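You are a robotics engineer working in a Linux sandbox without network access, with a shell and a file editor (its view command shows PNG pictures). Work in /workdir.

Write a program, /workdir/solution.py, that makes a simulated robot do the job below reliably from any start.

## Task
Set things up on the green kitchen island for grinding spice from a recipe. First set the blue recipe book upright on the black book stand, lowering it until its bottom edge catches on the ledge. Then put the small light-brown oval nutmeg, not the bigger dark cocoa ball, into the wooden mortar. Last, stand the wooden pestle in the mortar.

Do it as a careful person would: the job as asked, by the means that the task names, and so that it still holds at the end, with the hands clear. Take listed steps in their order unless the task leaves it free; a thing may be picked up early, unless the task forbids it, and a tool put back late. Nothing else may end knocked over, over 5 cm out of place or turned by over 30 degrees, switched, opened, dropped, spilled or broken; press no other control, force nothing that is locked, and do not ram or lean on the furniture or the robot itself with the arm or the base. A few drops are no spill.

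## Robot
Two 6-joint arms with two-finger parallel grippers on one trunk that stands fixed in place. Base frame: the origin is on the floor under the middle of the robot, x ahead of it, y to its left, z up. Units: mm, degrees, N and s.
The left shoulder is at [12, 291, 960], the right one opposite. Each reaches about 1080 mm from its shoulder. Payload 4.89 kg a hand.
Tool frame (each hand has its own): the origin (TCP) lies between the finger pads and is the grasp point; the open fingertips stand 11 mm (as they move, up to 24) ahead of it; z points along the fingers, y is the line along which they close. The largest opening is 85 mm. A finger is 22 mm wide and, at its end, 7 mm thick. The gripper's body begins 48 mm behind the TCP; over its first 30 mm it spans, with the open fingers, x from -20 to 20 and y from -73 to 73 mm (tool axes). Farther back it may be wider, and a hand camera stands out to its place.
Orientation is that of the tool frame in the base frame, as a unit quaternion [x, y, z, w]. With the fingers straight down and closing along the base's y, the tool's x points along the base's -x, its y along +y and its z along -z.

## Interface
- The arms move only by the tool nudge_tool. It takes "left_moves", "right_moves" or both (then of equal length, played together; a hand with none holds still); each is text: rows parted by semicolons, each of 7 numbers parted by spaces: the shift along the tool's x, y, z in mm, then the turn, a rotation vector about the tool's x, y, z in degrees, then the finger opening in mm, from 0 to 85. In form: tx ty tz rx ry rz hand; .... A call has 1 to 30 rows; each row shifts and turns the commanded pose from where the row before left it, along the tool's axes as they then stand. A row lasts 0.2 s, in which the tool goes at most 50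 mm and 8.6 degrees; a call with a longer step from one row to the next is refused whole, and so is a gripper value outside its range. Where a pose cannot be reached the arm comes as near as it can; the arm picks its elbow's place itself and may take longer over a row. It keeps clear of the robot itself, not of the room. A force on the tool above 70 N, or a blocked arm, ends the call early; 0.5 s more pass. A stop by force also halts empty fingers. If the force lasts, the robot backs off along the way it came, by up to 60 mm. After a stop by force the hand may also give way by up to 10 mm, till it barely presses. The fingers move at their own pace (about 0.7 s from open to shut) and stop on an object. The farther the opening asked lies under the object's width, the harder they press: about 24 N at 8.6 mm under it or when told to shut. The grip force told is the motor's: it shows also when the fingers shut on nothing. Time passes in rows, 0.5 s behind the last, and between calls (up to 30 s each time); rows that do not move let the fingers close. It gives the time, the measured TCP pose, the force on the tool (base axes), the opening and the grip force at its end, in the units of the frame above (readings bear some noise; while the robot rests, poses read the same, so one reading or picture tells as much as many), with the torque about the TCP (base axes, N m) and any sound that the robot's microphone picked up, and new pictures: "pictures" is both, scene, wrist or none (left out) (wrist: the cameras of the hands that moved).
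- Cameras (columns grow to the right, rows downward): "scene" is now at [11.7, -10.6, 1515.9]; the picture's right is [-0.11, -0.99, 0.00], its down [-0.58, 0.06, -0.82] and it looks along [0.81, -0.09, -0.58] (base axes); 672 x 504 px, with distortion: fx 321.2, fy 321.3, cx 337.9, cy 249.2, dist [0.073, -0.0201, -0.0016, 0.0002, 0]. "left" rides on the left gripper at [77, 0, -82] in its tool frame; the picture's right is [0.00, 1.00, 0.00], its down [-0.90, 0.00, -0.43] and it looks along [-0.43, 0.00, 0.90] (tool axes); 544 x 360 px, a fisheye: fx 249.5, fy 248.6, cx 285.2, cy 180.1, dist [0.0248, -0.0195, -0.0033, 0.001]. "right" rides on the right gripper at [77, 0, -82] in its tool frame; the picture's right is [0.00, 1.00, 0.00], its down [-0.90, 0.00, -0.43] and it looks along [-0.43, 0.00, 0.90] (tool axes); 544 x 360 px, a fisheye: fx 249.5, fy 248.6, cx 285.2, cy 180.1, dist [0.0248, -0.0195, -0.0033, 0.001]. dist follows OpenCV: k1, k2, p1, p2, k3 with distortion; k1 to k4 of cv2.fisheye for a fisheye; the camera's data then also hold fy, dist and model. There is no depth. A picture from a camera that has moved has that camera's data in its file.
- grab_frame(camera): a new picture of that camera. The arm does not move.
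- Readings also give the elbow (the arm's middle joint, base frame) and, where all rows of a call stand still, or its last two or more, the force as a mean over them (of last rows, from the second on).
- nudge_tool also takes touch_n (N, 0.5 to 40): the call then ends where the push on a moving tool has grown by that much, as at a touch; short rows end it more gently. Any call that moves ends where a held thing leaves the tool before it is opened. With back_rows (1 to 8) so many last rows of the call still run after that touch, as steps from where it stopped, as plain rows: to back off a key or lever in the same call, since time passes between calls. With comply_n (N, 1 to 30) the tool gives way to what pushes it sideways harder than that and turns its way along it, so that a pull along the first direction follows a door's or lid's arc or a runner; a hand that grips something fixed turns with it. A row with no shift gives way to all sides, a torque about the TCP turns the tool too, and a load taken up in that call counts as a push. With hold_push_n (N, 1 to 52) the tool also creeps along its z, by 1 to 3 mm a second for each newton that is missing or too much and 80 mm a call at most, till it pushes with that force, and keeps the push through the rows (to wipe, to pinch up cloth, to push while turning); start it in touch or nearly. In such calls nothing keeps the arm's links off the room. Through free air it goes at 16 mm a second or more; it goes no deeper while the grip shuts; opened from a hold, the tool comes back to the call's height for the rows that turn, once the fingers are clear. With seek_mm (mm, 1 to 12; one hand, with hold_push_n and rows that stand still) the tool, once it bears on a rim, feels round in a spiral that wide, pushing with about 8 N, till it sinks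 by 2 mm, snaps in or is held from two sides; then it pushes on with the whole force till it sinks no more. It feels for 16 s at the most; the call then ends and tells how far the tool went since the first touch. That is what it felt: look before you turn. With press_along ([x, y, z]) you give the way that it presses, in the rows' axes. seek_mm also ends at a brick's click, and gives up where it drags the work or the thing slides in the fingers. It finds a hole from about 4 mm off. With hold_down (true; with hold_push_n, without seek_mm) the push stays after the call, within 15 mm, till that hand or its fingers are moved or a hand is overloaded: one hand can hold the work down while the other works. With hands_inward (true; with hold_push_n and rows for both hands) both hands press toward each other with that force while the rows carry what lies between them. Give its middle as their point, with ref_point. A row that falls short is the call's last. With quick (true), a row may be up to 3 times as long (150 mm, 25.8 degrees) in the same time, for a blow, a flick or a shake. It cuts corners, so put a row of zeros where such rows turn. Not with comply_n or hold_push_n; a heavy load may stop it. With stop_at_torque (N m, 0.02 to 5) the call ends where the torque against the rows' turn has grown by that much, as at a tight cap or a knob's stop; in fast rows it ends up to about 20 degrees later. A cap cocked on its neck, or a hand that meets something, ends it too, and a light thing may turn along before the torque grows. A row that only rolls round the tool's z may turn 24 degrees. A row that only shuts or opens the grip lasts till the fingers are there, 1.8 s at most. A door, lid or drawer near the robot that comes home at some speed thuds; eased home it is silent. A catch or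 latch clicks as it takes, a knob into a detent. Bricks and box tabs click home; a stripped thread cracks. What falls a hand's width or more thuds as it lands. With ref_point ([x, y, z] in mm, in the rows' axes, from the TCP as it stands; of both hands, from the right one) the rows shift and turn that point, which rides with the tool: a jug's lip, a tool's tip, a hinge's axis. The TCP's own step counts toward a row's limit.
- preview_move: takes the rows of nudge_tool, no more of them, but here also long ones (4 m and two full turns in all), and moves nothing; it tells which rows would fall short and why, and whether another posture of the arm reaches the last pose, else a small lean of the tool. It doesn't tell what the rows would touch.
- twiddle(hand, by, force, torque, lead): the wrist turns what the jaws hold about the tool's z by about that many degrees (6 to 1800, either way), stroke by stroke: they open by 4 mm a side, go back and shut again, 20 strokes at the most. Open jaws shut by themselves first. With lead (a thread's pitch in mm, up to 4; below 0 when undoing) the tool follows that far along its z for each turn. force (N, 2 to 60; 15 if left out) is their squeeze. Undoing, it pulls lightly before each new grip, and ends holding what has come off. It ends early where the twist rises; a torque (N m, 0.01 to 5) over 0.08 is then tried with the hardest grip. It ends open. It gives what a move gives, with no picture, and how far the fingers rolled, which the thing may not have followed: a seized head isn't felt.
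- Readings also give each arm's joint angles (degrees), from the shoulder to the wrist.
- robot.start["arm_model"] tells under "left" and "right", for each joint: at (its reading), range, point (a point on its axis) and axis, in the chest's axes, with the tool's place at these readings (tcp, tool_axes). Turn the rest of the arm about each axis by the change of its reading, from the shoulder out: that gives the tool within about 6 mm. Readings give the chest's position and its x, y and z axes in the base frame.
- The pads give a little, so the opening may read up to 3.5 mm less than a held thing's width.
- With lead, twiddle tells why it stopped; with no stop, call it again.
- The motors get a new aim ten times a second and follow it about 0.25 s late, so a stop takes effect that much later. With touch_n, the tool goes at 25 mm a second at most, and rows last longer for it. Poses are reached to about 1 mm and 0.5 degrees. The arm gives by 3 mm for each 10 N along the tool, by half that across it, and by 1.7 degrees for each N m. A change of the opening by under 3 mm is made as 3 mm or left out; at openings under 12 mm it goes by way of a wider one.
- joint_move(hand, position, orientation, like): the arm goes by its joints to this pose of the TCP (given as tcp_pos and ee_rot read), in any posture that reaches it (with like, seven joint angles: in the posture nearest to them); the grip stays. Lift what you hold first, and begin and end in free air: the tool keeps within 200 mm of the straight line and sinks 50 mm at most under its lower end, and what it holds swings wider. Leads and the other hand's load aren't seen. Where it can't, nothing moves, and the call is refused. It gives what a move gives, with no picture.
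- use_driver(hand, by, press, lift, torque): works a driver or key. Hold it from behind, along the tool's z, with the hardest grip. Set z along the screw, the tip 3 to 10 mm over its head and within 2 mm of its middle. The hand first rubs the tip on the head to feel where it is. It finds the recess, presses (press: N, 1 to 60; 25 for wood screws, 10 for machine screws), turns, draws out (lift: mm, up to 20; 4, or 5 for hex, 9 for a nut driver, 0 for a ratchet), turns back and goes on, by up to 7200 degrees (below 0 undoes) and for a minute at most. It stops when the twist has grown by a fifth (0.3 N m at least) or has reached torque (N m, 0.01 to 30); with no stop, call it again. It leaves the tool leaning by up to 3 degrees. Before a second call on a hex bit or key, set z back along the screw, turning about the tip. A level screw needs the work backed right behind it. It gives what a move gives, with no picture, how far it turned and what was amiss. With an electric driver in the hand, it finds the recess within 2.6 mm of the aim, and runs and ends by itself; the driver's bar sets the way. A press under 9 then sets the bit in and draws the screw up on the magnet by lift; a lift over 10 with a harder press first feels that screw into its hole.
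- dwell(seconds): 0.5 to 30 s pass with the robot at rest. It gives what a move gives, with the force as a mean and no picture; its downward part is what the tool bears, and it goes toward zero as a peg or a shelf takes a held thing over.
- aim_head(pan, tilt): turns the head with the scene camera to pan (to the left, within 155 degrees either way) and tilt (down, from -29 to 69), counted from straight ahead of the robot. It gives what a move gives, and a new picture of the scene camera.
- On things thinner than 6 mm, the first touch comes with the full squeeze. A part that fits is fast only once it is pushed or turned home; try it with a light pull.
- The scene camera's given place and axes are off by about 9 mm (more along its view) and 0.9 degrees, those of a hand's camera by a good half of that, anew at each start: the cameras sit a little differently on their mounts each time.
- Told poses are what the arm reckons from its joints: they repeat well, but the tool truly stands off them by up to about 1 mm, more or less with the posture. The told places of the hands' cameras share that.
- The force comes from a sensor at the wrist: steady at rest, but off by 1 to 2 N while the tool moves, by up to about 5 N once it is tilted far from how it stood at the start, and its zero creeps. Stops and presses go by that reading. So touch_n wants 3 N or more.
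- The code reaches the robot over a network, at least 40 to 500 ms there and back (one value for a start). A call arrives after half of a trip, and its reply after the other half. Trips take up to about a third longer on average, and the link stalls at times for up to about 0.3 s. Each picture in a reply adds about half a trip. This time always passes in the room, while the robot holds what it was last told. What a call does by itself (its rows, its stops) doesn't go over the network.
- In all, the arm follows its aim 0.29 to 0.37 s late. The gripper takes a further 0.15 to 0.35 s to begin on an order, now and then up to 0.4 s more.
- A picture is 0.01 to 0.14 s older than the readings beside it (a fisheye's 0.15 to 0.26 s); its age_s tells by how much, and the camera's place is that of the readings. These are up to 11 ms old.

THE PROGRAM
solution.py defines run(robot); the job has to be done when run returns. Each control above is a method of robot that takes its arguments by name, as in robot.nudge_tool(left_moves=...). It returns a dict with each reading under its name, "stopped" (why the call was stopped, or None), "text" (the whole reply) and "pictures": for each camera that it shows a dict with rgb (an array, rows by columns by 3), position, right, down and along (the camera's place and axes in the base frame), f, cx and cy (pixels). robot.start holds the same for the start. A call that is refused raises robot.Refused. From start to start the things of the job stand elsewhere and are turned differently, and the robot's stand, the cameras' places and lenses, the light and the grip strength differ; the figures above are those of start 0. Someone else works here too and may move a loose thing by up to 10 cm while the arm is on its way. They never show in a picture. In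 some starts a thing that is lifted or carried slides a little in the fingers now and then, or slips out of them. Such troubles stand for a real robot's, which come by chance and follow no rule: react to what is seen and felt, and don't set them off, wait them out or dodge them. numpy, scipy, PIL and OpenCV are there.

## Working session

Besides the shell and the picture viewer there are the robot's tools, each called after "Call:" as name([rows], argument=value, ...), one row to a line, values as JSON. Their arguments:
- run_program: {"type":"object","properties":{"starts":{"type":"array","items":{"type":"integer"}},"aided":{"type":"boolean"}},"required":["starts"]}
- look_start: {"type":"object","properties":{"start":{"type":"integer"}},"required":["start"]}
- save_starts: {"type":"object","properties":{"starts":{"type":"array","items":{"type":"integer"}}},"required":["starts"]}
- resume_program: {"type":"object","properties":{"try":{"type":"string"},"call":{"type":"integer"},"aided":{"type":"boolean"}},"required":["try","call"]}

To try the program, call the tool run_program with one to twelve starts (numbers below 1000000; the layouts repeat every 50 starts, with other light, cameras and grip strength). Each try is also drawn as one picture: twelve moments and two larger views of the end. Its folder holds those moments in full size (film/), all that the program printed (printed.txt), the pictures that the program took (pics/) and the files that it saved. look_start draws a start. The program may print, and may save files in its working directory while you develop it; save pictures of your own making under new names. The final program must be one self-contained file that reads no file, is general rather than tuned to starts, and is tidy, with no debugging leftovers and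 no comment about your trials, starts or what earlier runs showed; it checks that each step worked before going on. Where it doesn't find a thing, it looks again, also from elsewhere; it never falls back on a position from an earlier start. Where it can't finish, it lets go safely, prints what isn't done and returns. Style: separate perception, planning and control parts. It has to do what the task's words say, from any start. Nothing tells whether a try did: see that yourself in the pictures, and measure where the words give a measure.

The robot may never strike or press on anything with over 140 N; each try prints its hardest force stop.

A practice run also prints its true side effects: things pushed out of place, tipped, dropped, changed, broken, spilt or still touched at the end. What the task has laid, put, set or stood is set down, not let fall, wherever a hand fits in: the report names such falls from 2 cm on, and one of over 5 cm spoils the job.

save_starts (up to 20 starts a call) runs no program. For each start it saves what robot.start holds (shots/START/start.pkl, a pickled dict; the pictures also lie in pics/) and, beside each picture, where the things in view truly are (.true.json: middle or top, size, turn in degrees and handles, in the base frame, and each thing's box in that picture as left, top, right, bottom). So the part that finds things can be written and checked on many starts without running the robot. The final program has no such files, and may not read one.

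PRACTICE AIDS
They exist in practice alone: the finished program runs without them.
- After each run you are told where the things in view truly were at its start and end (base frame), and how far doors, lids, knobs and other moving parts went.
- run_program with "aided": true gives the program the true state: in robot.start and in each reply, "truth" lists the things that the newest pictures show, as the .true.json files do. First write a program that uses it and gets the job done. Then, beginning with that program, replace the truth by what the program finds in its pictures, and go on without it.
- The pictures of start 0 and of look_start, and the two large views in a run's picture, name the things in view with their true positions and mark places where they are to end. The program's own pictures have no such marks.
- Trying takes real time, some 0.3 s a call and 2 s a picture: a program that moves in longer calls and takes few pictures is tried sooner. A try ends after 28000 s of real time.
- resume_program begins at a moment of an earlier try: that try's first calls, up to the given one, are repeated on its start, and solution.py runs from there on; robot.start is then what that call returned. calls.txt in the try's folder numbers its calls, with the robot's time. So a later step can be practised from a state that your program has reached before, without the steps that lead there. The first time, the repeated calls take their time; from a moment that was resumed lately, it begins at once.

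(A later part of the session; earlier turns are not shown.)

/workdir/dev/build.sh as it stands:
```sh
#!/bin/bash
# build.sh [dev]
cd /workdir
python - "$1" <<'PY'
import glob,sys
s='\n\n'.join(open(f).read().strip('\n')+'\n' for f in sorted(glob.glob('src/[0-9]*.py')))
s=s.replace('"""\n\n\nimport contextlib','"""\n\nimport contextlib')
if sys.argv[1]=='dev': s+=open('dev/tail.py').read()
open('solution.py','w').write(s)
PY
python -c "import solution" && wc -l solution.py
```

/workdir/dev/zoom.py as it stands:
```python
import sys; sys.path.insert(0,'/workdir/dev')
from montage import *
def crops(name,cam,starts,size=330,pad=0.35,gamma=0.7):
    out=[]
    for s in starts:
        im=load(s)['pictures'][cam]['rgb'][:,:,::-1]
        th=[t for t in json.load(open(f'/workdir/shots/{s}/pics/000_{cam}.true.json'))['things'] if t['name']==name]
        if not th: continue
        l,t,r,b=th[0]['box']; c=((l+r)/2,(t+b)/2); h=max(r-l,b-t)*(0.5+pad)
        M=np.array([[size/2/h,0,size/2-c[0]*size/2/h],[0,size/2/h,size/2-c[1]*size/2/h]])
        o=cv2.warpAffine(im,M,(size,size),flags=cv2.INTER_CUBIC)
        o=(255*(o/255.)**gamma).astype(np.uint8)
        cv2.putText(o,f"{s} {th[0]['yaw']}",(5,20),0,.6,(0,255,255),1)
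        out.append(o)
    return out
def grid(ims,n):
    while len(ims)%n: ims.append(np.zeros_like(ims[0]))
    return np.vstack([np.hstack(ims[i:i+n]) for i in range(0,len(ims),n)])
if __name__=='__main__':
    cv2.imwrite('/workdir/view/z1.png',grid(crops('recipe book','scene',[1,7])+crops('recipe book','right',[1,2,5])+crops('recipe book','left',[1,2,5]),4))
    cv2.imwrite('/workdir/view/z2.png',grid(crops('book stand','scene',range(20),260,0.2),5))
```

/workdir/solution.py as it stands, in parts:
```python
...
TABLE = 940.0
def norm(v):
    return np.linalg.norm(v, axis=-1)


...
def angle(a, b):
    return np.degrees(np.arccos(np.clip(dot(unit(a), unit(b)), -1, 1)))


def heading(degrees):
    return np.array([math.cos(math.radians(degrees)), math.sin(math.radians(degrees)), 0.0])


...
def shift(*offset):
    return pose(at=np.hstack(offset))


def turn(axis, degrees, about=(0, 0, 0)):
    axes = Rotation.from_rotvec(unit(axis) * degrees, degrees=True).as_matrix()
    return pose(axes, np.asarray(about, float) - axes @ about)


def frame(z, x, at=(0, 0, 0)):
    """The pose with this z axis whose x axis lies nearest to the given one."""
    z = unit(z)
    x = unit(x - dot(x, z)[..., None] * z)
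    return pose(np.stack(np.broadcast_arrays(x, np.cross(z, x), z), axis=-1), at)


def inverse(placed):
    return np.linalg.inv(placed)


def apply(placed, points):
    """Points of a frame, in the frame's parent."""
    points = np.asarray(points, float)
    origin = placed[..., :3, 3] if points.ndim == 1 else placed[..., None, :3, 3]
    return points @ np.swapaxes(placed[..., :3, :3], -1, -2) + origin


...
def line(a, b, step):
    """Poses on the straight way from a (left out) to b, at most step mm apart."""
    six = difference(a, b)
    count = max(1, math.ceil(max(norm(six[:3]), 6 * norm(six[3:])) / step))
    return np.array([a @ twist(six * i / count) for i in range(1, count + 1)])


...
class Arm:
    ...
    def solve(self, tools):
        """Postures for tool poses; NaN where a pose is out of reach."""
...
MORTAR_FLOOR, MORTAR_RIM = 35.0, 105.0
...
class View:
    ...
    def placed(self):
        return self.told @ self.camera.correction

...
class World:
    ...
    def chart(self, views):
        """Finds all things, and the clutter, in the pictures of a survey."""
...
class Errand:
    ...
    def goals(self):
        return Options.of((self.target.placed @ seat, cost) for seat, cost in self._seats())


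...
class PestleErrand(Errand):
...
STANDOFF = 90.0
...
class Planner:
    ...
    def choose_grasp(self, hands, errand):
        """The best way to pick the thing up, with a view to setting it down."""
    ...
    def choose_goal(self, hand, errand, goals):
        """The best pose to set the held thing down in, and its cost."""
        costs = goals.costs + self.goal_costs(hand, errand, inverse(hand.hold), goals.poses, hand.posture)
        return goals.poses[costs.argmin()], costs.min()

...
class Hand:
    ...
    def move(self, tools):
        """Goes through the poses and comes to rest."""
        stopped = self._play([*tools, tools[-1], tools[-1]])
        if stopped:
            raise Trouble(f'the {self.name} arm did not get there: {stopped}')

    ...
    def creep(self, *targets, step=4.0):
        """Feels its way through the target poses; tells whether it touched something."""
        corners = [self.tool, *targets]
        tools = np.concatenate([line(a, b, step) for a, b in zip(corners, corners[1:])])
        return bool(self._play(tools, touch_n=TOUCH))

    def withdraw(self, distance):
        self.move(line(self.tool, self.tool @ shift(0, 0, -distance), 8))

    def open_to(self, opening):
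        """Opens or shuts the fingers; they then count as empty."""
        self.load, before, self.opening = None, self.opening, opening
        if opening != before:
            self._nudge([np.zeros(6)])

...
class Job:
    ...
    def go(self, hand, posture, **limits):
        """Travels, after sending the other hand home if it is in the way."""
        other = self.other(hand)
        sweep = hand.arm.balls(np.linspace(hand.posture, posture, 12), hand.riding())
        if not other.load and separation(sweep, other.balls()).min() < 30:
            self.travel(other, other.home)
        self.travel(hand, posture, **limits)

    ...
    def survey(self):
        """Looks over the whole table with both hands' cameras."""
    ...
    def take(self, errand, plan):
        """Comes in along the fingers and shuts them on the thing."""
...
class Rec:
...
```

```bash
cd /workdir; cat dev/e1.py; echo ------; cat dev/e2.py; for d in runs/011_start0 runs/012_start2 runs/013_start10; do echo == $d; cat $d/printed.txt | cut -c1-200 | tail -30; done; cat dev/load.py
```

```text
def hands(robot):
    link = Link(robot); r = link.call('grab_frame', camera='left'); pl = r['pictures']['left']; pr = link.call('grab_frame', camera='right')['pictures']['right']
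    link.call('dwell', seconds=0.5)
    class R: start = {'pictures': {'left': pl, 'right': pr}}
    real, link.robot = link.robot, R; L, Rr = Hand(link, 'left', 1), Hand(link, 'right', -1); link.robot = real
    return link, L, Rr
def truth(link):
    return {t['name']: t for t in link.call('grab_frame', camera='right')['truth']}
def run(robot):
    link, L, R = hands(robot); L.opening = 0; T = truth(link); m = np.array(T['wooden mortar']['centre']); p = np.array(T['pestle']['centre']); print(T['pestle'], T['wooden mortar'], L.tool.round(2))
    T0 = L.tool
    # undo the lean of 6 degrees
    T0 = T0 @ turn(Y, 6); L.move(line(L.tool, T0, 10)); T = truth(link); print(T['pestle'])
    p = np.array(T['pestle']['centre']); off = T0[:3, 3] - p
    for x, y in [(0, 0), (-10, 0), (-20, 0), (-28, 0), (-14, 14), (0, 14), (0, 26), (-10, -14), (-18, -18), (-20, 20)]:
        at = lambda z: pose(T0[:3, :3], np.array([m[0] + x, m[1] + y, z]) + off)
        L.move(line(L.tool, at(1090), 15)); hit = L.creep(at(1058), step=2); T = truth(link)
        print((x, y), hit, (np.array(T['pestle']['centre']) - m * [1, 1, 0]), T['pestle']['tilt'], (L.tool[:3, 3] - off - m * [1, 1, 0]).round(1), L.read('wrist_force'), L.read('torque'))
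        L.move(line(L.tool, at(1090), 15))
------

def run(robot):
    np.set_printoptions(suppress=True, precision=1)
    link = Link(robot); L = Hand(link, 'left', 1); R = Hand(link, 'right', -1)
    def truth(): return {t['name']: t for t in link.call('dwell', seconds=0.5)['truth']}
    def jm(h, T):
        q = np.linspace(h.posture, h.arm.solve(T), 200); h.follow([(q, np.full(200, 50.))])
    jm(R, R.arm.tool(R.home)); link.call('aim_head', pan=15, tilt=35); T = truth()
    m = T['wooden mortar']; M = shift(m['centre'][:2], 0) @ turn(Z, m['yaw']); P = frame(-X, Z, T['pestle']['centre'])
    G = shift(0, 0, 25) @ turn(Y, -35) @ frame(-X, -Z, 7 * X)
    L.open_to(50); jm(L, P @ G @ shift(0, 0, -150)); L.move(line(L.tool, P @ G, 15)); L.open_to(0); L.move(line(L.tool, shift(-50, 0, 200) @ L.tool, 20))
    e = unit((M[:3, 3] - L.arm.base) * [1, 1, 0])
    at = lambda x, y, z: frame(Z, -e, apply(M, [x, y, z])) @ G
    jm(L, at(0, 0, 1180)); t = truth()['pestle']; print(t)
    for x, y in [(0, 0)] + [tuple((r * heading(a)[:2]).round()) for r in (9, 17) for a in range(0, 360, 45)] + [(22, 0), (-22, 0)]:
        L.move(line(L.tool, at(x, y, 1090), 15)); f = L.read('wrist_force'); hit = L.creep(at(x, y, 1066), step=2); t = truth()['pestle']
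        print(f'{x:.0f} {y:.0f}', apply(inverse(M), t['centre']), t['tilt'], t['foot_top_z'][0], np.subtract(L.read('wrist_force'), f))
        L.move(line(L.tool, at(x, y, 1090), 15))
== runs/011_start0
{'name': 'pestle', 'centre': [725.0, 164.0, 1166.0], 'size': [200.0, 46.0, 46.0], 'yaw': 121.0, 'tilt': 96, 'foot_top_z': [1064.0, 1268.0]} {'name': 'wooden mortar', 'centre': [735.0, 166.0, 993.0], '
 [-1.2000e-01 -5.0000e-01 -8.6000e-01  1.7420e+02]
 [ 9.9000e-01  1.0000e-02 -1.4000e-01  1.1842e+03]
 [ 0.0000e+00  0.0000e+00  0.0000e+00  1.0000e+00]]
{'name': 'pestle', 'centre': [726.0, 162.0, 1168.0], 'size': [200.0, 46.0, 46.0], 'yaw': 120.0, 'tilt': 101, 'foot_top_z': [1065.0, 1271.0]}
(0, 0) True [0.000e+00 1.000e+00 1.092e+03] 102 [1.0000e-01 6.0000e-01 1.0922e+03] [1.5, -2.4, -5.2] [-0.45, -0.24, -0.06]
(-10, 0) True [-1.000e+01  1.000e+00  1.092e+03] 102 [  -9.9    1.3 1092.6] [1.5, -2.5, -5.1] [-0.45, -0.25, -0.05]
(-20, 0) True [-2.000e+01  1.000e+00  1.091e+03] 102 [-1.930e+01  4.000e-01  1.091e+03] [1.3, -2.2, -5.7] [-0.5, -0.26, -0.06]
(-28, 0) True [ -28.    0. 1077.] 101 [-2.7900e+01 -1.0000e-01  1.0834e+03] [1.6, -2.3, -4.7] [-0.42, -0.23, -0.07]
(-14, 14) True [ -14.   13. 1075.] 100 [ -14.3   13.3 1080.4] [1.2, -2.7, -1.2] [-0.5, -0.23, -0.05]
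(0, 14) True [-1.000e+00  1.300e+01  1.085e+03] 99 [-8.0000e-01  1.3700e+01  1.0904e+03] [-0.3, -1.8, -3.0] [-0.54, -0.12, -0.15]
(0, 26) True [1.000e+00 2.700e+01 1.087e+03] 98 [9.000e-01 2.670e+01 1.093e+03] [1.4, -2.5, -4.8] [-0.42, -0.23, -0.05]
(-10, -14) True [ -10.  -13. 1076.] 97 [  -9.5  -13.6 1081.8] [1.2, -2.3, -2.3] [-0.45, -0.25, -0.04]
(-18, -18) True [ -19.  -16. 1081.] 93 [ -17.8  -17.2 1087.3] [2.6, -1.3, -4.1] [-0.32, -0.28, -0.11]
(-20, 20) True [ -21.   21. 1075.] 95 [ -20.    20.2 1081.8] [2.6, -2.5, -3.2] [-0.4, -0.3, -0.09]
== runs/012_start2
numpy/linalg/_linalg.py:2431: RuntimeWarning: invalid value encountered in det
  r = _umath_linalg.det(a, signature=signature)
Traceback (most recent call last):
  File "solution.py", line 1574, in run
    jm(L, at(0, 0, 1180)); t = truth()['pestle']; print(t)
    ~~^^^^^^^^^^^^^^^^^^^
  File "solution.py", line 1567, in jm
    q = np.linspace(h.posture, h.arm.solve(T), 200); h.follow([(q, np.full(200, 50.))])
                                                     ~~~~~~~~^^^^^^^^^^^^^^^^^^^^^^^^^^
  File "solution.py", line 1325, in follow
    step = difference(tools[-1], following)
  File "solution.py", line 94, in difference
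    return np.r_[step[:3, 3], Rotation.from_matrix(step[:3, :3]).as_rotvec(degrees=True)]
                              ~~~~~~~~~~~~~~~~~~~~^^^^^^^^^^^^^^
  File "scipy/spatial/transform/_rotation.pyx", line 1159, in scipy.spatial.transform._rotation.Rotation.from_matrix
numpy.linalg.LinAlgError: SVD did not converge
== runs/013_start10
{'name': 'pestle', 'centre': [676.0, 200.0, 1180.0], 'size': [200.0, 46.0, 46.0], 'yaw': -3.0, 'tilt': 88, 'foot_top_z': [1079.0, 1281.0]}
0 0 [  -0.7   -0.8 1076. ] 88 976.0 [0.  0.4 2.5]
9 0 [   8.6   -0.8 1075. ] 88 975.0 [0.2 0.  2.8]
6 6 [   5.3    4.6 1075. ] 89 975.0 [-0.3  0.3  3.3]
0 9 [  -1.2    7.7 1076. ] 88 975.0 [-0.2  0.1  2. ]
-6 6 [  -6.7    4.5 1076. ] 88 975.0 [0.2 0.2 2.9]
-9 0 [  -9.2    0.1 1077. ] 88 976.0 [ 0.4 -0.4  2.5]
-6 -6 [  -7.3   -6.9 1076. ] 88 975.0 [0.  0.1 3.4]
-0 -9 [  -0.7  -10.  1076. ] 89 976.0 [0.  0.3 2.5]
6 -6 [   5.5   -7.4 1076. ] 88 975.0 [0.1 0.3 2.8]
17 0 [  16.4   -1.  1075. ] 89 975.0 [0.5 0.  3.1]
12 12 [  12.    10.8 1075. ] 88 975.0 [0.1 0.9 2.5]
0 17 [  -1.2   16.9 1076. ] 88 975.0 [ 0.1 -0.4  1.9]
-12 12 [ -12.1   10.5 1076. ] 88 976.0 [-0.3  0.3  2.6]
-17 0 [ -18.4    0.1 1076. ] 88 976.0 [-0.1 -0.4  3.2]
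-12 -12 [ -13.3  -12.3 1076. ] 89 975.0 [-0.6  0.1  2.8]
-0 -17 [  -2.3  -17.9 1076. ] 88 976.0 [0.3 0.1 2.7]
12 -12 [  10.9  -13.4 1075. ] 88 975.0 [ 0.2 -0.1  2.3]
22 0 [  21.4   -1.3 1075. ] 89 975.0 [0.7 0.  2.8]
-22 0 [ -22.6   -1.6 1077. ] 89 976.0 [ 0.2 -0.7  2.2]
import sys,glob,pickle,time; sys.path.insert(0,'/workdir/dev')
import types
for f in sorted(glob.glob('/workdir/src/[1-9]*.py')): exec(compile(open(f).read(),f,'exec'))
from zoom import grid
ARMS={'left':Arm(1),'right':Arm(-1)}
def dirs(pat='00[89]'): return sorted(glob.glob(f'/workdir/runs/{pat}_*'),key=lambda d:int(d.split('start')[1]))
def survey(d):
    sh=pickle.load(open(d+'/shots.pkl','rb')); cams={}; V=[]
    for p in sh:
        c=cams.setdefault(p['cam'],Camera(p))
        v=View(p,c,np.vstack([a.balls(a.solve(p['tool'][h]),gripper_balls(85)) for h,a in ARMS.items()])); v.cam=p['cam']; v.tool=p['tool'].get(p['cam']); V.append(v)
    tr=sh[-1]['truth']; T={}
    bk=np.array(tr['recipe book']['centre']); T['book']=shift(bk)@turn(Z,-90)@turn(X,-30); T['pot']=shift(bk[0]-58,bk[1],940)
    st=tr['book stand']; T['stand']=shift(st['centre'][:2],940)@turn(Z,st['yaw']); T['mortar']=shift(tr['wooden mortar']['centre'][:2],940)
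    T['pestle']=frame(-X,Z,tr['pestle']['centre']); T['nutmeg']=frame(heading(tr['nutmeg']['yaw']),Z,tr['nutmeg']['centre'])
    return V,cams,T
```

```bash
cd /workdir; cut -c1-190 runs/010_start0/log.txt | tail -75
```

```text
 87   219     l 1 [790 364 970] g0.00/27.3 24.5N F[0.5, -0.8, -0.7] 
 88   221     l 7 [784 364 995] g0.00/27.3 23.5N F[0.3, -0.6, -3.6] 
 88   221 SET_DOWN pestle
 88   221   goal cost3 at[-13   4 135] up0
 89   227     r 25 [ 400 -449 1350] g26.0/25.7 0.1N F[0.6, -1.3, -0.7] 
 90   233     l 21 [ 722  267 1106] g0.00/27.3 23.9N F[0.1, -1.4, -3.7] 
 91   239     r 25 [ 706   35 1182] g26.0/25.7 0.0N F[0.3, -1.2, -0.7] 
 93   239   locate mortar v2 True [0.73/151] err[1 1 0] true[735 166 993] yaw107.0 tilt0 up0
 93   239   follow [0.45/108 0.46/108] [ 1.6 -0.6 -1.3  0.4 -0.6 -0. ] err[1 0 0] true[ 735  270 1089] yaw-141.0 tilt50
 93   239   goal cost2 at[-13   5 135] up0
 94   247     l 25 [ 720  181 1185] g0.00/27.3 23.7N F[0.5, -2.3, -4.1] 
 96   247   locate mortar v2 True [0.71/93] err[ 1 -1  0] true[735 166 993] yaw107.0 tilt0 up0
 96   247   follow [0.37/79 0.38/79] [ 0.4 -0.3 -4.2  0.1 -6.2  0.6] err[0 7 1] true[ 723  171 1166] yaw-111.0 tilt90
 96   247   goal cost2 at[-14   5 135] up0
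 97   251     l 8 [ 719  174 1184] g0.00/27.3 23.7N F[1.6, -2.4, -5.3] 
 99   251   locate mortar v2 True [0.72/93] err[ 1 -1  0] true[735 166 993] yaw107.0 tilt0 up0
 99   251   follow [0.42/101 0.46/96] [ 0.1 -0.7  1.3  0.2  0.9  1.5] err[0 5 0] true[ 725  164 1166] yaw121.0 tilt96
 99   251   goal cost0 at[-14   5 135] up0
100   258     l 23T [ 718  176 1106] g0.00/27.3 23.8N F[0.9, -2.3, -4.9] 
101   261     l 14T [ 717  177 1094] g0.00/27.3 23.9N F[1.3, -2.3, -2.2] stopped in row 10 (left hand): the force on the tool changed by as much as was asked; the commanded pose now lies on 
103   261   locate mortar v2 True [0.70/105] err[ 1 -1  0] true[735 166 993] yaw107.0 tilt0 up0
104   264     l 1 [ 717  177 1094] g46.0/46.7 0.0N F[1.1, -2.2, -3.0] 
105   267     l 11 [ 684  237 1104] g46.0/46.7 0.0N F[1.4, -2.9, -2.5] 
107   267   locate pestle v2 False [0.13/97 0.37/72 0.31/79] err[ 11 -24  28] true[ 711  195 1048] yaw121.0 tilt141 up0
108   276     l 26 [ 615  185 1209] g46.0/46.4 0.0N F[1.1, -1.6, -2.3] 
109   276   locate pestle v3 False [0.11/153 0.40/144 0.34/155] err[ 12 -24  28] true[ 710  195 1048] yaw121.0 tilt141 up0
110   282     r 11 [ 727   58 1204] g26.0/25.7 0.1N F[-0.1, -1.1, -0.3] 
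111   282   locate pestle v4 False [0.13/230 0.40/144 0.38/210] err[ 12 -24  28] true[ 710  195 1048] yaw121.0 tilt141 up0
112   292     l 28 [ 745  322 1156] g46.0/46.7 0.1N F[-0.2, -1.6, -0.9] 
113   292   locate pestle v5 False [0.12/278 0.40/144 0.39/266] err[ 11 -24  28] true[ 711  195 1048] yaw121.0 tilt141 up0
114   302     r 24 [ 609  110 1189] g26.0/25.7 0.0N F[1.5, -1.0, -0.2] 
115   302 SURVEY 
116   304     r 1 [ 609  110 1189] g85.0/85.3 0.0N F[1.4, -1.2, -0.2] 
117   309     r 19 [ 523 -370 1364] g85.0/85.3 0.2N F[0.5, -1.4, 0.1] 
119   314     r 17 [ 598 -328 1278] g85.0/85.3 0.2N F[-0.1, -1.0, -0.6] 
121   318     r 11 [ 568 -606 1268] g85.0/85.3 0.0N F[0.3, -1.0, -0.4] 
123   322     r 12 [ 726 -494 1290] g85.0/85.3 0.1N F[0.9, -2.1, -0.2] 
125   326     r 12 [ 780 -199 1293] g85.0/85.3 0.1N F[0.9, -2.5, -0.4] 
127   329     r 12 [ 497 -144 1275] g85.0/85.3 0.1N F[0.9, -1.5, -0.3] 
129   335     r 19 [ 400 -450 1350] g85.0/85.3 0.1N F[0.6, -1.5, -0.2] 
130   337     l 1 [ 745  321 1155] g85.0/85.3 0.1N F[0.3, -1.4, -0.7] 
131   344     l 30 [ 539  365 1353] g85.0/85.3 0.1N F[0.2, -0.8, -1.0] 
132   346     l 5 [ 523  369 1364] g85.0/85.3 0.0N F[0.3, -1.1, -1.0] 
134   350     l 17 [ 598  328 1278] g85.0/85.3 0.0N F[-0.2, -0.3, -0.3] 
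136   354     l 11 [ 567  606 1269] g85.0/85.3 0.1N F[-0.1, -2.0, -1.2] 
138   358     l 12 [ 726  494 1290] g85.0/85.3 0.1N F[-0.7, -1.2, -1.1] 
140   362     l 12 [ 782  200 1292] g85.0/85.3 0.1N F[-0.1, -1.0, -0.9] 
142   366     l 12 [ 498  144 1276] g85.0/85.3 0.1N F[0.1, -1.8, -1.5] 
144   371     l 19 [ 400  451 1349] g85.0/85.3 0.0N F[0.5, -0.6, -0.5] 
144   371   locate pestle v12 True [0.12/271 0.46/377 0.35/373] err[286 -53 -87] true[ 710  195 1048] yaw121.0 tilt141 up90
144   371 PICK_UP pestle
144   371 PRINT Trying again: no hand can take the pestle where it lies.
144   371 PICK_UP pestle
144   371 PRINT Trying again: no hand can take the pestle where it lies.
144   371 PICK_UP pestle
144   371 PRINT Trying again: no hand can take the pestle where it lies.
144   371 PICK_UP pestle
144   371 PRINT Trying again: no hand can take the pestle where it lies.
144   371 PICK_UP pestle
144   371 PRINT Trying again: no hand can take the pestle where it lies.
144   371 PICK_UP pestle
144   371 PRINT Trying again: no hand can take the pestle where it lies.
144   371 PICK_UP pestle
144   371 PRINT Trying again: no hand can take the pestle where it lies.
144   371 PICK_UP pestle
144   371 PRINT Trying again: no hand can take the pestle where it lies.
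144   371 PICK_UP pestle
144   371 PRINT Trying again: no hand can take the pestle where it lies.
144   371 PICK_UP pestle
144   371 PRINT Trying again: no hand can take the pestle where it lies.
144   371 PICK_UP pestle
144   371 PRINT Trying again: no hand can take the pestle where it lies.
144   371 PRINT Giving up: too many attempts failed. Not done: the pestle in the mortar.
145   380     r 5 [ 400 -450 1350] g85.0/85.3 0.0N F[-0.3, -0.5, 0.6] 
146   382     l 5 [ 400  450 1350] g85.0/85.3 0.1N F[0.0, -0.4, -0.4] 
```

```bash
cd /workdir; cat > dev/e3.py <<'EOF'

def pestle_pose(t, near):
    ext = t['foot_top_z'][1] - t['foot_top_z'][0]; tl = math.radians(t['tilt'])
    if t['centre'][2] < 970: return frame(-heading(t['yaw']) * np.sign(heading(t['yaw'])[0]), Z, t['centre'])
    az = np.linspace(0.3, 1, 3000) * abs(math.sin(tl)); ay = np.sqrt(np.maximum(math.sin(tl) ** 2 - az ** 2, 0))
    e = abs(200 * az + 46 * (ay + abs(math.cos(tl))) - ext)
    cands = [az[i] for i in range(len(az)) if e[i] < 0.8] or [az[e.argmin()]]
    c = np.array(t['centre'], float)
    opts = [frame(s * heading(t['yaw']) * math.sqrt(1 - a * a) + a * Z, X + .3 * Y, c) for a in cands for s in (1, -1)]
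    return min(opts, key=near)
def run(robot):
    np.set_printoptions(suppress=True, precision=1)
    lines = []; rec = Rec(robot, lines.append); job = Job(rec); w = job.world; P = job.planner
    try:
        w.chart(job.survey()); e = PestleErrand(w); m = rec.truth['wooden mortar']; w.mortar.placed = shift(m['centre'][:2], TABLE)
        rec.aim_head(pan=math.degrees(math.atan2(m['centre'][1], m['centre'][0])), tilt=35)
        def truth():
            rec.dwell(seconds=1.0); t = rec.truth['pestle']
            w.pestle.placed = pestle_pose(t, lambda p: abs(apply(p, -100 * Z)[2] - 975 - 14 * norm(p[:2, 2])) + max(norm((apply(p, -100 * Z) - w.mortar.centre)[:2]) - 25, 0)); return t
        for bearing, radius, out, side in TRIALS:
            m = rec.truth['wooden mortar']; w.mortar.placed = shift(m['centre'][:2], TABLE)
            t = truth(); plan = P.choose_grasp(job.hands, e); hand = plan.hand; hand.open_to(plan.gap)
            job.go(hand, hand.arm.solve(w.pestle.placed @ plan.grasp @ shift(0, 0, -STANDOFF))); job.take(e, plan)
            lean0 = angle(w.pestle.placed[:3, 2], Z)
            hand.move(line(hand.tool, shift(25 * Z if lean0 > 70 else 40 * Z + 70 * w.pestle.placed[:3, 2]) @ hand.tool, 6))
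            e._seats = lambda: ((turn(Z, bearing + m['yaw']) @ shift(radius, 0, MORTAR_FLOOR) @ turn(Y, out) @ turn(X, side) @ shift(0, 0, 100 + math.hypot(out, side) / 5) @ turn(Z, spin), 0) for spin in range(0, 360, 15))
            goal, cost = P.choose_goal(hand, e, e.goals())
            job.go(hand, hand.arm.solve(goal @ shift(e.hover) @ inverse(hand.hold)))
            rec.dwell(seconds=.5); t = rec.truth['pestle']; err = np.array(t['centre']) - w.pestle.centre; ext = t['foot_top_z'][1] - t['foot_top_z'][0]
            near, beyond = (goal @ shift(0, 0, h) @ inverse(hand.hold) for h in (13, -14))
            touched = hand.creep(near) or hand.creep(beyond, step=2); t0 = rec.truth['pestle']
            hand.open_to(62); hand.withdraw(STANDOFF); rec.dwell(seconds=2); t = truth()
            M = w.mortar.placed @ turn(Z, m['yaw'] + bearing)
            print((bearing, radius, out, side), f'from{lean0:.0f} err', err, 'ext', ext, 'tilt', t0['tilt'], 'down', apply(inverse(M), t0['centre']), '-> lean', round(angle(w.pestle.placed[:3, 2], Z)), apply(inverse(M), t['centre']), 'toolz', (inverse(M) @ hand.tool)[:3, 2])
    except Exception:
        print(traceback.format_exc()[-700:])
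    open('log.txt', 'w').write('\n'.join(lines)); pickle.dump(rec.calls, open('rec.pkl', 'wb'))
TRIALS = [(0, 19, 0, 0), (0, 19, 3, 0), (0, 19, -3, 0), (0, 19, 0, 4), (0, 19, 6, 0), (0, 19, 9, 0), (0, 19, 15, 0), (0, 21, 12, 0), (180, 19, 15, 0), (90, 19, 15, 0), (0, 19, -6, 0), (180, 19, 0, 0)]
EOF
dev/build.sh dev; cat dev/e3.py >> solution.py; python -c "import solution"
```

```text
1688 solution.py
```

Call:
run_program(starts=[0,10,5], aided=true)

```text
start 0: the program ran to its end; ended at 276 s after 91 calls; force stops 0; side effects: none; picture: runs/014_start0/film.png
truly, at the start (base frame, mm): recipe book middle [638.0, -390.0, 1048.0], turned -90.0 degrees; book stand middle [843.0, -108.0, 1041.0], turned -101.0 degrees; nutmeg middle [558.0, -122.0, 950.0], turned 120.0 degrees; wooden mortar middle [735.0, 166.0, 993.0], turned 107.0 degrees; pestle middle [809.0, 364.0, 961.0], turned -180.0 degrees
truly, at the end (base frame, mm): recipe book middle [638.0, -390.0, 1048.0], turned -90.0 degrees; book stand middle [843.0, -108.0, 1041.0], turned -101.0 degrees; nutmeg middle [558.0, -122.0, 950.0], turned 120.0 degrees; wooden mortar middle [735.0, 166.0, 993.0], turned 107.0 degrees; pestle middle [924.0, 419.0, 961.0], turned 112.0 degrees; lid middle [760.0, 470.0, 1052.0], turned -100.0 degrees; red peas storage jar middle [760.0, 470.0, 999.0], turned -100.0 degrees; cocoa ball middle [570.0, 230.0, 956.0], turned 90.0 degrees; lid middle [840.0, 565.0, 1052.0], turned -100.0 degrees; swizzle paddle middle [925.0, 180.0, 945.0], turned 94.0 degrees; water jug middle [957.0, 461.0, 1013.0], turned -180.0 degrees; corn storage jar middle [840.0, 565.0, 999.0], turned -100.0 degrees; soup pot middle [580.0, -390.0, 1020.0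], turned 90.0 degrees; orange half middle [1060.0, 276.0, 973.0], turned 90.0 degrees; orange half middle [1060.0, 188.0, 973.0], turned 90.0 degrees
(0, 19, 0, 0) from90 err [ 0.1 -0.5  0.2] ext 202.0 tilt 88 down [ 18.7  -0.5 135. ] -> lean 0 [ 22.1   0.6 135. ] toolz [-0.9 -0.  -0.5]
(0, 19, 3, 0) from0 err [ 0.  -1.3 -9.3] ext 202.0 tilt 93 down [ 22.1   0.6 135. ] -> lean 0 [ 15.8   0.4 135. ] toolz [-0.9 -0.  -0.4]
(0, 19, -3, 0) from0 err [ -1.1   1.4 -41.3] ext 204.0 tilt 84 down [ 13.6   0.  136. ] -> lean 52 [-38.9  -0.7 107. ] toolz [-0.8 -0.  -0.6]
(0, 19, 0, 4) from52 err [-2.3 -8.   1.5] ext 209.0 tilt 112 down [ 11.8  -2.6 130. ] -> lean 52 [ 32.5 -20.4 107. ] toolz [-0.8  0.5 -0.5]
^^^
  File "solution.py", line 1433, in travel
    hand.follow(self.planner.route(hand, posture, self.other(hand).balls(), **limits))
    ~~~~~~~~~~~^^^^^^^^^^^^^^^^^^^^^^^^^^^^^^^^^^^^^^^^^^^^^^^^^^^^^^^^^^^^^^^^^^^^^^^
  File "solution.py", line 1379, in follow
    self.move(tools)
    ~~~~~~~~~^^^^^^^
  File "solution.py", line 1364, in move
    stopped = self._play([*tools, tools[-1], tools[-1]])
  File "solution.py", line 1355, in _play
    stopped = self._nudge([difference(a, b) for a, b in zip(way, way[1:])], **options)
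  File "solution.py", line 1346, in _nudge
    raise Trouble(f'the {thing.name} slipped out of the fingers')
<run_path>.Trouble: the pestle slipped out of the fingers

start 10: the program ran to its end; ended at 355 s after 133 calls; force stops 0; side effects: none; picture: runs/014_start10/film.png
truly, at the start (base frame, mm): recipe book middle [588.0, -340.0, 1048.0], turned -90.0 degrees; book stand middle [796.0, -70.0, 1041.0], turned 5.0 degrees; nutmeg middle [577.0, -48.0, 950.0], turned 73.0 degrees; wooden mortar middle [676.0, 201.0, 993.0], turned 41.0 degrees; pestle middle [759.0, 414.0, 961.0], turned -180.0 degrees
truly, at the end (base frame, mm): recipe book middle [588.0, -340.0, 1048.0], turned -90.0 degrees; book stand middle [796.0, -70.0, 1041.0], turned 5.0 degrees; nutmeg middle [577.0, -48.0, 950.0], turned 73.0 degrees; wooden mortar middle [676.0, 200.0, 993.0], turned 40.0 degrees; pestle middle [808.0, 347.0, 961.0], turned 120.0 degrees; swizzle paddle middle [877.0, 231.0, 945.0], turned 93.0 degrees; lid middle [708.0, 533.0, 1052.0], turned -110.0 degrees; red peas storage jar middle [708.0, 533.0, 999.0], turned -110.0 degrees; cocoa ball middle [520.0, 280.0, 956.0], turned 90.0 degrees; water jug middle [906.0, 510.0, 1013.0], turned -180.0 degrees; orange half middle [1010.0, 326.0, 973.0], turned 90.0 degrees; orange half middle [1010.0, 238.0, 973.0], turned 90.0 degrees; lid middle [790.0, 615.0, 1052.0], turned -100.0 degrees; corn storage jar middle [790.0, 615.0, 999.0], turned -100.0 degrees; wooden board middle [1030.0, 240.0, 948.0], turned 93.0 degrees; orange half middle [1010.0, 150.0, 973.0], turned 90.0 degrees
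(0, 19, 0, 0) from90 err [-0.7 -0.3 -0.4] ext 201.0 tilt 88 down [ 18.4  -0.1 135. ] -> lean 0 [ 18.2   2.7 135. ] toolz [-0.1 -0.9 -0.5]
(0, 19, 3, 0) from0 err [ 0.2 -0.9  0.2] ext 202.0 tilt 90 down [ 22.8  -1.2 135. ] -> lean 0 [ 17.9  -2.3 135. ] toolz [-0.  -0.9 -0.5]
(0, 19, -3, 0) from0 err [-1.4  0.5 -0.5] ext 203.0 tilt 90 down [ 13.5   0.2 135. ] -> lean 0 [ 19.1   0.6 135. ] toolz [ 0.  -0.9 -0.5]
(0, 19, 0, 4) from0 err [ 0.  -0.9  0.2] ext 202.0 tilt 86 down [ 17.5  -7.3 135. ] -> lean 0 [ 17.7   0.5 135. ] toolz [-0.  -0.8 -0.6]
(0, 19, 6, 0) from0 err [ 0.4 -1.2  0.2] ext 205.0 tilt 89 down [ 28.4  -0.8 135. ] -> lean 24 [ 40.5  28.4 131. ] toolz [-0.3 -0.8 -0.5]
(0, 19, 9, 0) from24 err [-0.5  0.1  0.4] ext 205.0 tilt 89 down [ 34.7   0.3 135. ] -> lean 19 [ 48.7   2.7 133. ] toolz [-0.5 -0.6 -0.6]
(0, 19, 15, 0) from19 err [-0.3 -0.1 -0.3] ext 206.0 tilt 91 down [ 62.4   0.1 199. ] -> lean 90 [152.3 112.7  21. ] toolz [-0.6 -0.7 -0.4]
^^^
  File "solution.py", line 1433, in travel
    hand.follow(self.planner.route(hand, posture, self.other(hand).balls(), **limits))
    ~~~~~~~~~~~^^^^^^^^^^^^^^^^^^^^^^^^^^^^^^^^^^^^^^^^^^^^^^^^^^^^^^^^^^^^^^^^^^^^^^^
  File "solution.py", line 1379, in follow
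    self.move(tools)
    ~~~~~~~~~^^^^^^^
  File "solution.py", line 1364, in move
    stopped = self._play([*tools, tools[-1], tools[-1]])
  File "solution.py", line 1355, in _play
    stopped = self._nudge([difference(a, b) for a, b in zip(way, way[1:])], **options)
  File "solution.py", line 1346, in _nudge
    raise Trouble(f'the {thing.name} slipped out of the fingers')
<run_path>.Trouble: the pestle slipped out of the fingers

start 5: the program ran to its end; ended at 366 s after 118 calls; force stops 0; side effects: pestle is still touched; picture: runs/014_start5/film.png
truly, at the start (base frame, mm): recipe book middle [638.0, -340.0, 1048.0], turned -90.0 degrees; book stand middle [770.0, 17.0, 1041.0], turned 161.0 degrees; nutmeg middle [582.0, 102.0, 950.0], turned -62.0 degrees; wooden mortar middle [811.0, 269.0, 993.0], turned 5.0 degrees; pestle middle [809.0, 414.0, 961.0], turned -180.0 degrees
truly, at the end (base frame, mm): recipe book middle [638.0, -340.0, 1048.0], turned -90.0 degrees; book stand middle [770.0, 17.0, 1041.0], turned 161.0 degrees; nutmeg middle [582.0, 102.0, 950.0], turned -62.0 degrees; wooden mortar middle [811.0, 269.0, 993.0], turned 5.0 degrees; pestle middle [885.0, 274.0, 1100.0], turned 2.0 degrees; swizzle paddle middle [925.0, 230.0, 945.0], turned 94.0 degrees; orange half middle [1060.0, 238.0, 973.0], turned 90.0 degrees; orange half middle [1060.0, 326.0, 973.0], turned 90.0 degrees; wooden board middle [1080.0, 240.0, 948.0], turned 93.0 degrees; orange half middle [1060.0, 150.0, 973.0], turned 90.0 degrees; water jug middle [956.0, 510.0, 1013.0], turned -180.0 degrees; lid middle [760.0, 520.0, 1052.0], turned -100.0 degrees; red peas storage jar middle [760.0, 520.0, 999.0], turned -100.0 degrees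; lid middle [840.0, 615.0, 1052.0], turned -100.0 degrees; corn storage jar middle [840.0, 615.0, 999.0], turned -100.0 degrees; cocoa ball middle [570.0, 280.0, 956.0], turned 90.0 degrees
(0, 19, 0, 0) from90 err [-0.2 -1.1  0.8] ext 202.0 tilt 89 down [ 19.   -0.7 135. ] -> lean 0 [ 16.8  -2.5 135. ] toolz [ 0.8  0.3 -0.5]
(0, 19, 3, 0) from0 err [ 0.2 -0.6  1.3] ext 203.0 tilt 88 down [ 24.1  -0.1 135. ] -> lean 0 [ 19.1   0.3 135. ] toolz [ 0.8  0.2 -0.5]
(0, 19, -3, 0) from0 err [ 0.8 -0.1  0.3] ext 203.0 tilt 93 down [ 16.   -0.4 135. ] -> lean 0 [ 21.1   0.2 135. ] toolz [ 0.9  0.2 -0.5]
(0, 19, 0, 4) from0 err [ 0.4 -0.3  0.3] ext 205.0 tilt 94 down [ 18.5  -6.6 135. ] -> lean 0 [ 19.2   1.3 135. ] toolz [ 0.8  0.3 -0.5]
(0, 19, 6, 0) from0 err [ 0.1 -0.8 -0. ] ext 206.0 tilt 87 down [ 29.1  -0.5 135. ] -> lean 36 [ 49.5  -7.3 122. ] toolz [ 0.8  0.2 -0.6]
(0, 19, 9, 0) from36 err [-0.3 -1.1 -0.7] ext 207.0 tilt 93 down [ 34.  -1. 135.] -> lean 52 [ 38.2   0.7 107. ] toolz [ 0.5  0.6 -0.6]
Traceback (most recent call last):
  File "solution.py", line 1713, in run
    hand.move(line(hand.tool, shift(25 * Z if lean0 > 70 else 40 * Z + 70 * w.pestle.placed[:3, 2]) @ hand.tool, 6))
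    ~~~~~~~~~^^^^^^^^^^^^^^^^^^^^^^^^^^^^^^^^^^^^^^^^^^^^^^^^^^^^^^^^^^^^^^^^^^^^^^^^^^^^^^^^^^^^^^^^^^^^^^^^^^^^^^^
  File "solution.py", line 1366, in move
    raise Trouble(f'the {self.name} arm did not get there: {stopped}')
<run_path>.Trouble: the left arm did not get there: it fell short
```

```bash
cd /workdir; cut -c1-170 runs/014_start0/log.txt | tail -52; echo; cut -c1-170 runs/014_start10/log.txt | tail -12
```

```text
    l 11 [ 567  606 1269] g85.0/85.3 0.0N F[-0.2, -1.3, -1.0] 
    l 12 [ 726  494 1290] g85.0/85.3 0.0N F[-0.8, -0.8, -1.0] 
    l 12 [ 780  199 1293] g85.0/85.3 0.1N F[-0.3, -0.8, -0.8] 
    l 12 [ 498  142 1277] g85.0/85.3 0.0N F[0.0, -1.2, -1.5] 
    l 19 [ 399  450 1350] g85.0/85.3 0.0N F[0.2, -0.4, -0.3] 
    l 1 [ 399  450 1350] g50.0/50.5 0.1N F[0.0, -0.4, -0.3] 
    l 17 [ 742  364 1045] g50.0/50.5 0.1N F[0.6, -0.7, -1.3] 
    l 24T [788 364 967] g50.0/50.5 0.0N F[0.4, -1.3, -1.3] 
    l 1 [788 364 967] g0.00/27.3 24.0N F[0.6, -1.0, -1.0] 
    l 7 [788 364 992] g0.00/27.3 24.3N F[0.8, -1.2, -4.4] 
    l 30 [ 710  197 1241] g0.00/27.3 23.2N F[0.2, -1.8, -4.3] 
    l 11 [ 728  189 1188] g0.00/27.3 24.1N F[-0.1, -1.9, -4.0] 
    l 20T [ 728  190 1110] g0.00/27.3 23.3N F[0.0, -2.0, -3.9] 
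    l 14T [ 728  190 1096] g0.00/27.3 23.7N F[-0.1, -1.6, -1.4] stopped in row 10 (left hand): the force on the tool changed by as much as was asked; the commanded pose n
    l 1 [ 728  190 1097] g62.0/62.9 0.1N F[-0.3, -1.7, -1.6] 
    l 14 [ 705  265 1141] g62.0/62.4 0.1N F[0.2, -2.5, -1.7] 
    l 1 [ 705  265 1141] g50.0/50.5 0.2N F[0.1, -2.3, -1.8] 
    l 5 [ 704  267 1141] g50.0/50.8 0.1N F[0.1, -2.3, -1.7] 
    l 23T [ 726  193 1097] g50.0/50.5 0.0N F[0.0, -2.0, -1.6] 
    l 1 [ 726  194 1097] g0.00/27.3 24.1N F[0.0, -1.7, -1.5] 
    l 21 [ 727  194 1206] g0.00/27.3 23.6N F[0.2, -1.7, -4.3] 
    l 5 [ 724  200 1188] g0.00/27.3 24.5N F[-0.1, -1.9, -4.1] 
    l 20T [ 726  196 1109] g0.00/27.3 23.4N F[0.4, -2.5, -4.1] 
    l 14T [ 726  195 1106] g0.00/27.3 23.7N F[0.1, -2.7, -1.6] stopped in row 5 (left hand): the force on the tool changed by as much as was asked; the commanded pose now
    l 1 [ 726  195 1106] g62.0/62.4 0.0N F[0.3, -2.5, -1.8] 
    l 14 [ 702  272 1146] g62.0/62.4 0.1N F[0.5, -2.3, -1.8] 
    l 1 [ 702  272 1146] g50.0/50.5 0.1N F[0.6, -2.4, -2.1] 
    l 5 [ 706  262 1142] g50.0/50.5 0.1N F[0.3, -1.9, -1.7] 
    l 23T [ 728  186 1096] g50.0/50.5 0.0N F[0.0, -1.8, -1.8] 
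    l 1 [ 728  186 1096] g0.00/27.3 23.7N F[0.2, -1.8, -1.7] 
    l 21 [ 729  187 1206] g0.00/26.5 24.0N F[-0.1, -1.9, -4.6] 
    l 5 [ 731  179 1189] g0.00/26.5 23.9N F[0.0, -2.2, -3.7] 
    l 20T [ 730  181 1138] g0.00/26.5 23.4N F[0.2, -1.9, -4.2] stopped in row 15 (left hand): the force on the tool changed by as much as was asked; the commanded pose no
    l 1 [ 730  181 1138] g62.0/62.4 0.1N F[0.3, -2.3, -1.9] 
    l 14 [ 708  253 1187] g62.0/62.4 0.1N F[-0.1, -2.5, -2.0] 
    l 1 [ 708  253 1188] g50.0/50.5 0.0N F[0.1, -2.1, -1.9] 
    l 12 [ 748  114 1169] g50.0/50.5 0.0N F[0.0, -0.6, -0.4] 
    l 24T [ 753  104 1079] g50.0/50.5 0.0N F[-0.3, -0.4, -0.2] 
    l 1 [ 753  104 1079] g0.00/27.3 23.7N F[-0.1, -1.0, -0.2] 
    l 19 [ 767   50 1162] g0.00/27.3 23.2N F[-0.3, -0.7, -3.0] 
    l 27 [ 747  198 1208] g0.00/27.3 23.7N F[-0.2, -1.1, -2.8] 
    l 20T [ 742  195 1129] g0.00/27.3 23.9N F[0.7, -1.3, -3.1] 
    l 14T [ 741  197 1108] g0.00/27.3 23.5N F[1.0, -0.1, -0.2] stopped in row 14 (left hand): the force on the tool changed by as much as was asked; the commanded pose no
    l 1 [ 741  197 1108] g62.0/62.4 0.0N F[0.5, -0.9, -0.9] 
    l 14 [ 761  273 1150] g62.0/62.4 0.1N F[0.4, -1.6, -0.8] 
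    l 1 [ 760  272 1150] g50.0/50.5 0.0N F[0.4, -1.6, -0.8] 
    l 30 [ 690  247 1141] g50.0/50.5 0.1N F[-0.4, -1.7, -1.3] 
    l 16 [ 704  258 1161] g50.0/50.5 0.1N F[0.2, -1.3, -1.8] 
    l 23T [ 753  246 1086] g50.0/50.5 0.0N F[0.3, -1.5, -1.5] 
    l 1 [ 753  246 1086] g0.00/26.5 23.5N F[0.4, -1.4, -1.4] 
    l 19 [ 767  300 1168] g0.00/26.5 23.9N F[0.4, -1.4, -4.3] 
    l 19 [ 731  287 1222] g0.00/0.0 19.2N F[0.8, -1.5, -2.4] stopped in row 6 (left hand): the held thing left the tool; the commanded pose is now the measured one

    l 21 [ 730  261 1200] g0.00/27.3 21.4N F[1.2, 2.6, -4.0] 
    l 7 [ 731  257 1183] g0.00/27.3 21.9N F[1.7, 2.7, -3.5] 
    l 20T [ 727  252 1160] g0.00/27.3 21.4N F[1.7, 2.4, -3.1] stopped in row 8 (left hand): the force on the tool changed by as much as was asked; the commanded pose now 
    l 1 [ 726  252 1160] g62.0/62.9 0.1N F[1.8, 2.4, -1.7] 
    l 14 [ 720  336 1194] g62.0/62.3 0.0N F[1.5, 2.3, -1.6] 
    l 1 [ 720  336 1194] g50.0/50.5 0.1N F[1.5, 2.2, -1.6] 
    l 30 [ 675  365 1061] g50.0/50.5 0.1N F[0.6, 0.0, 0.7] 
    l 9 [ 715  343 1054] g50.0/50.5 0.1N F[-0.6, -0.3, 0.7] 
    l 23T [717 366 968] g50.0/50.5 0.0N F[0.0, -0.6, 1.4] 
    l 1 [716 366 968] g0.00/35.6 21.8N F[-0.9, 0.0, 1.6] 
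    l 7 [716 366 992] g0.00/35.6 21.7N F[0.1, -0.5, -1.9] 
    l 30 [ 735  318 1069] g0.00/0.0 16.5N F[-0.1, 0.7, -0.3] stopped in row 27 (left hand): the held thing left the tool; the commanded pose is now the measured one
```

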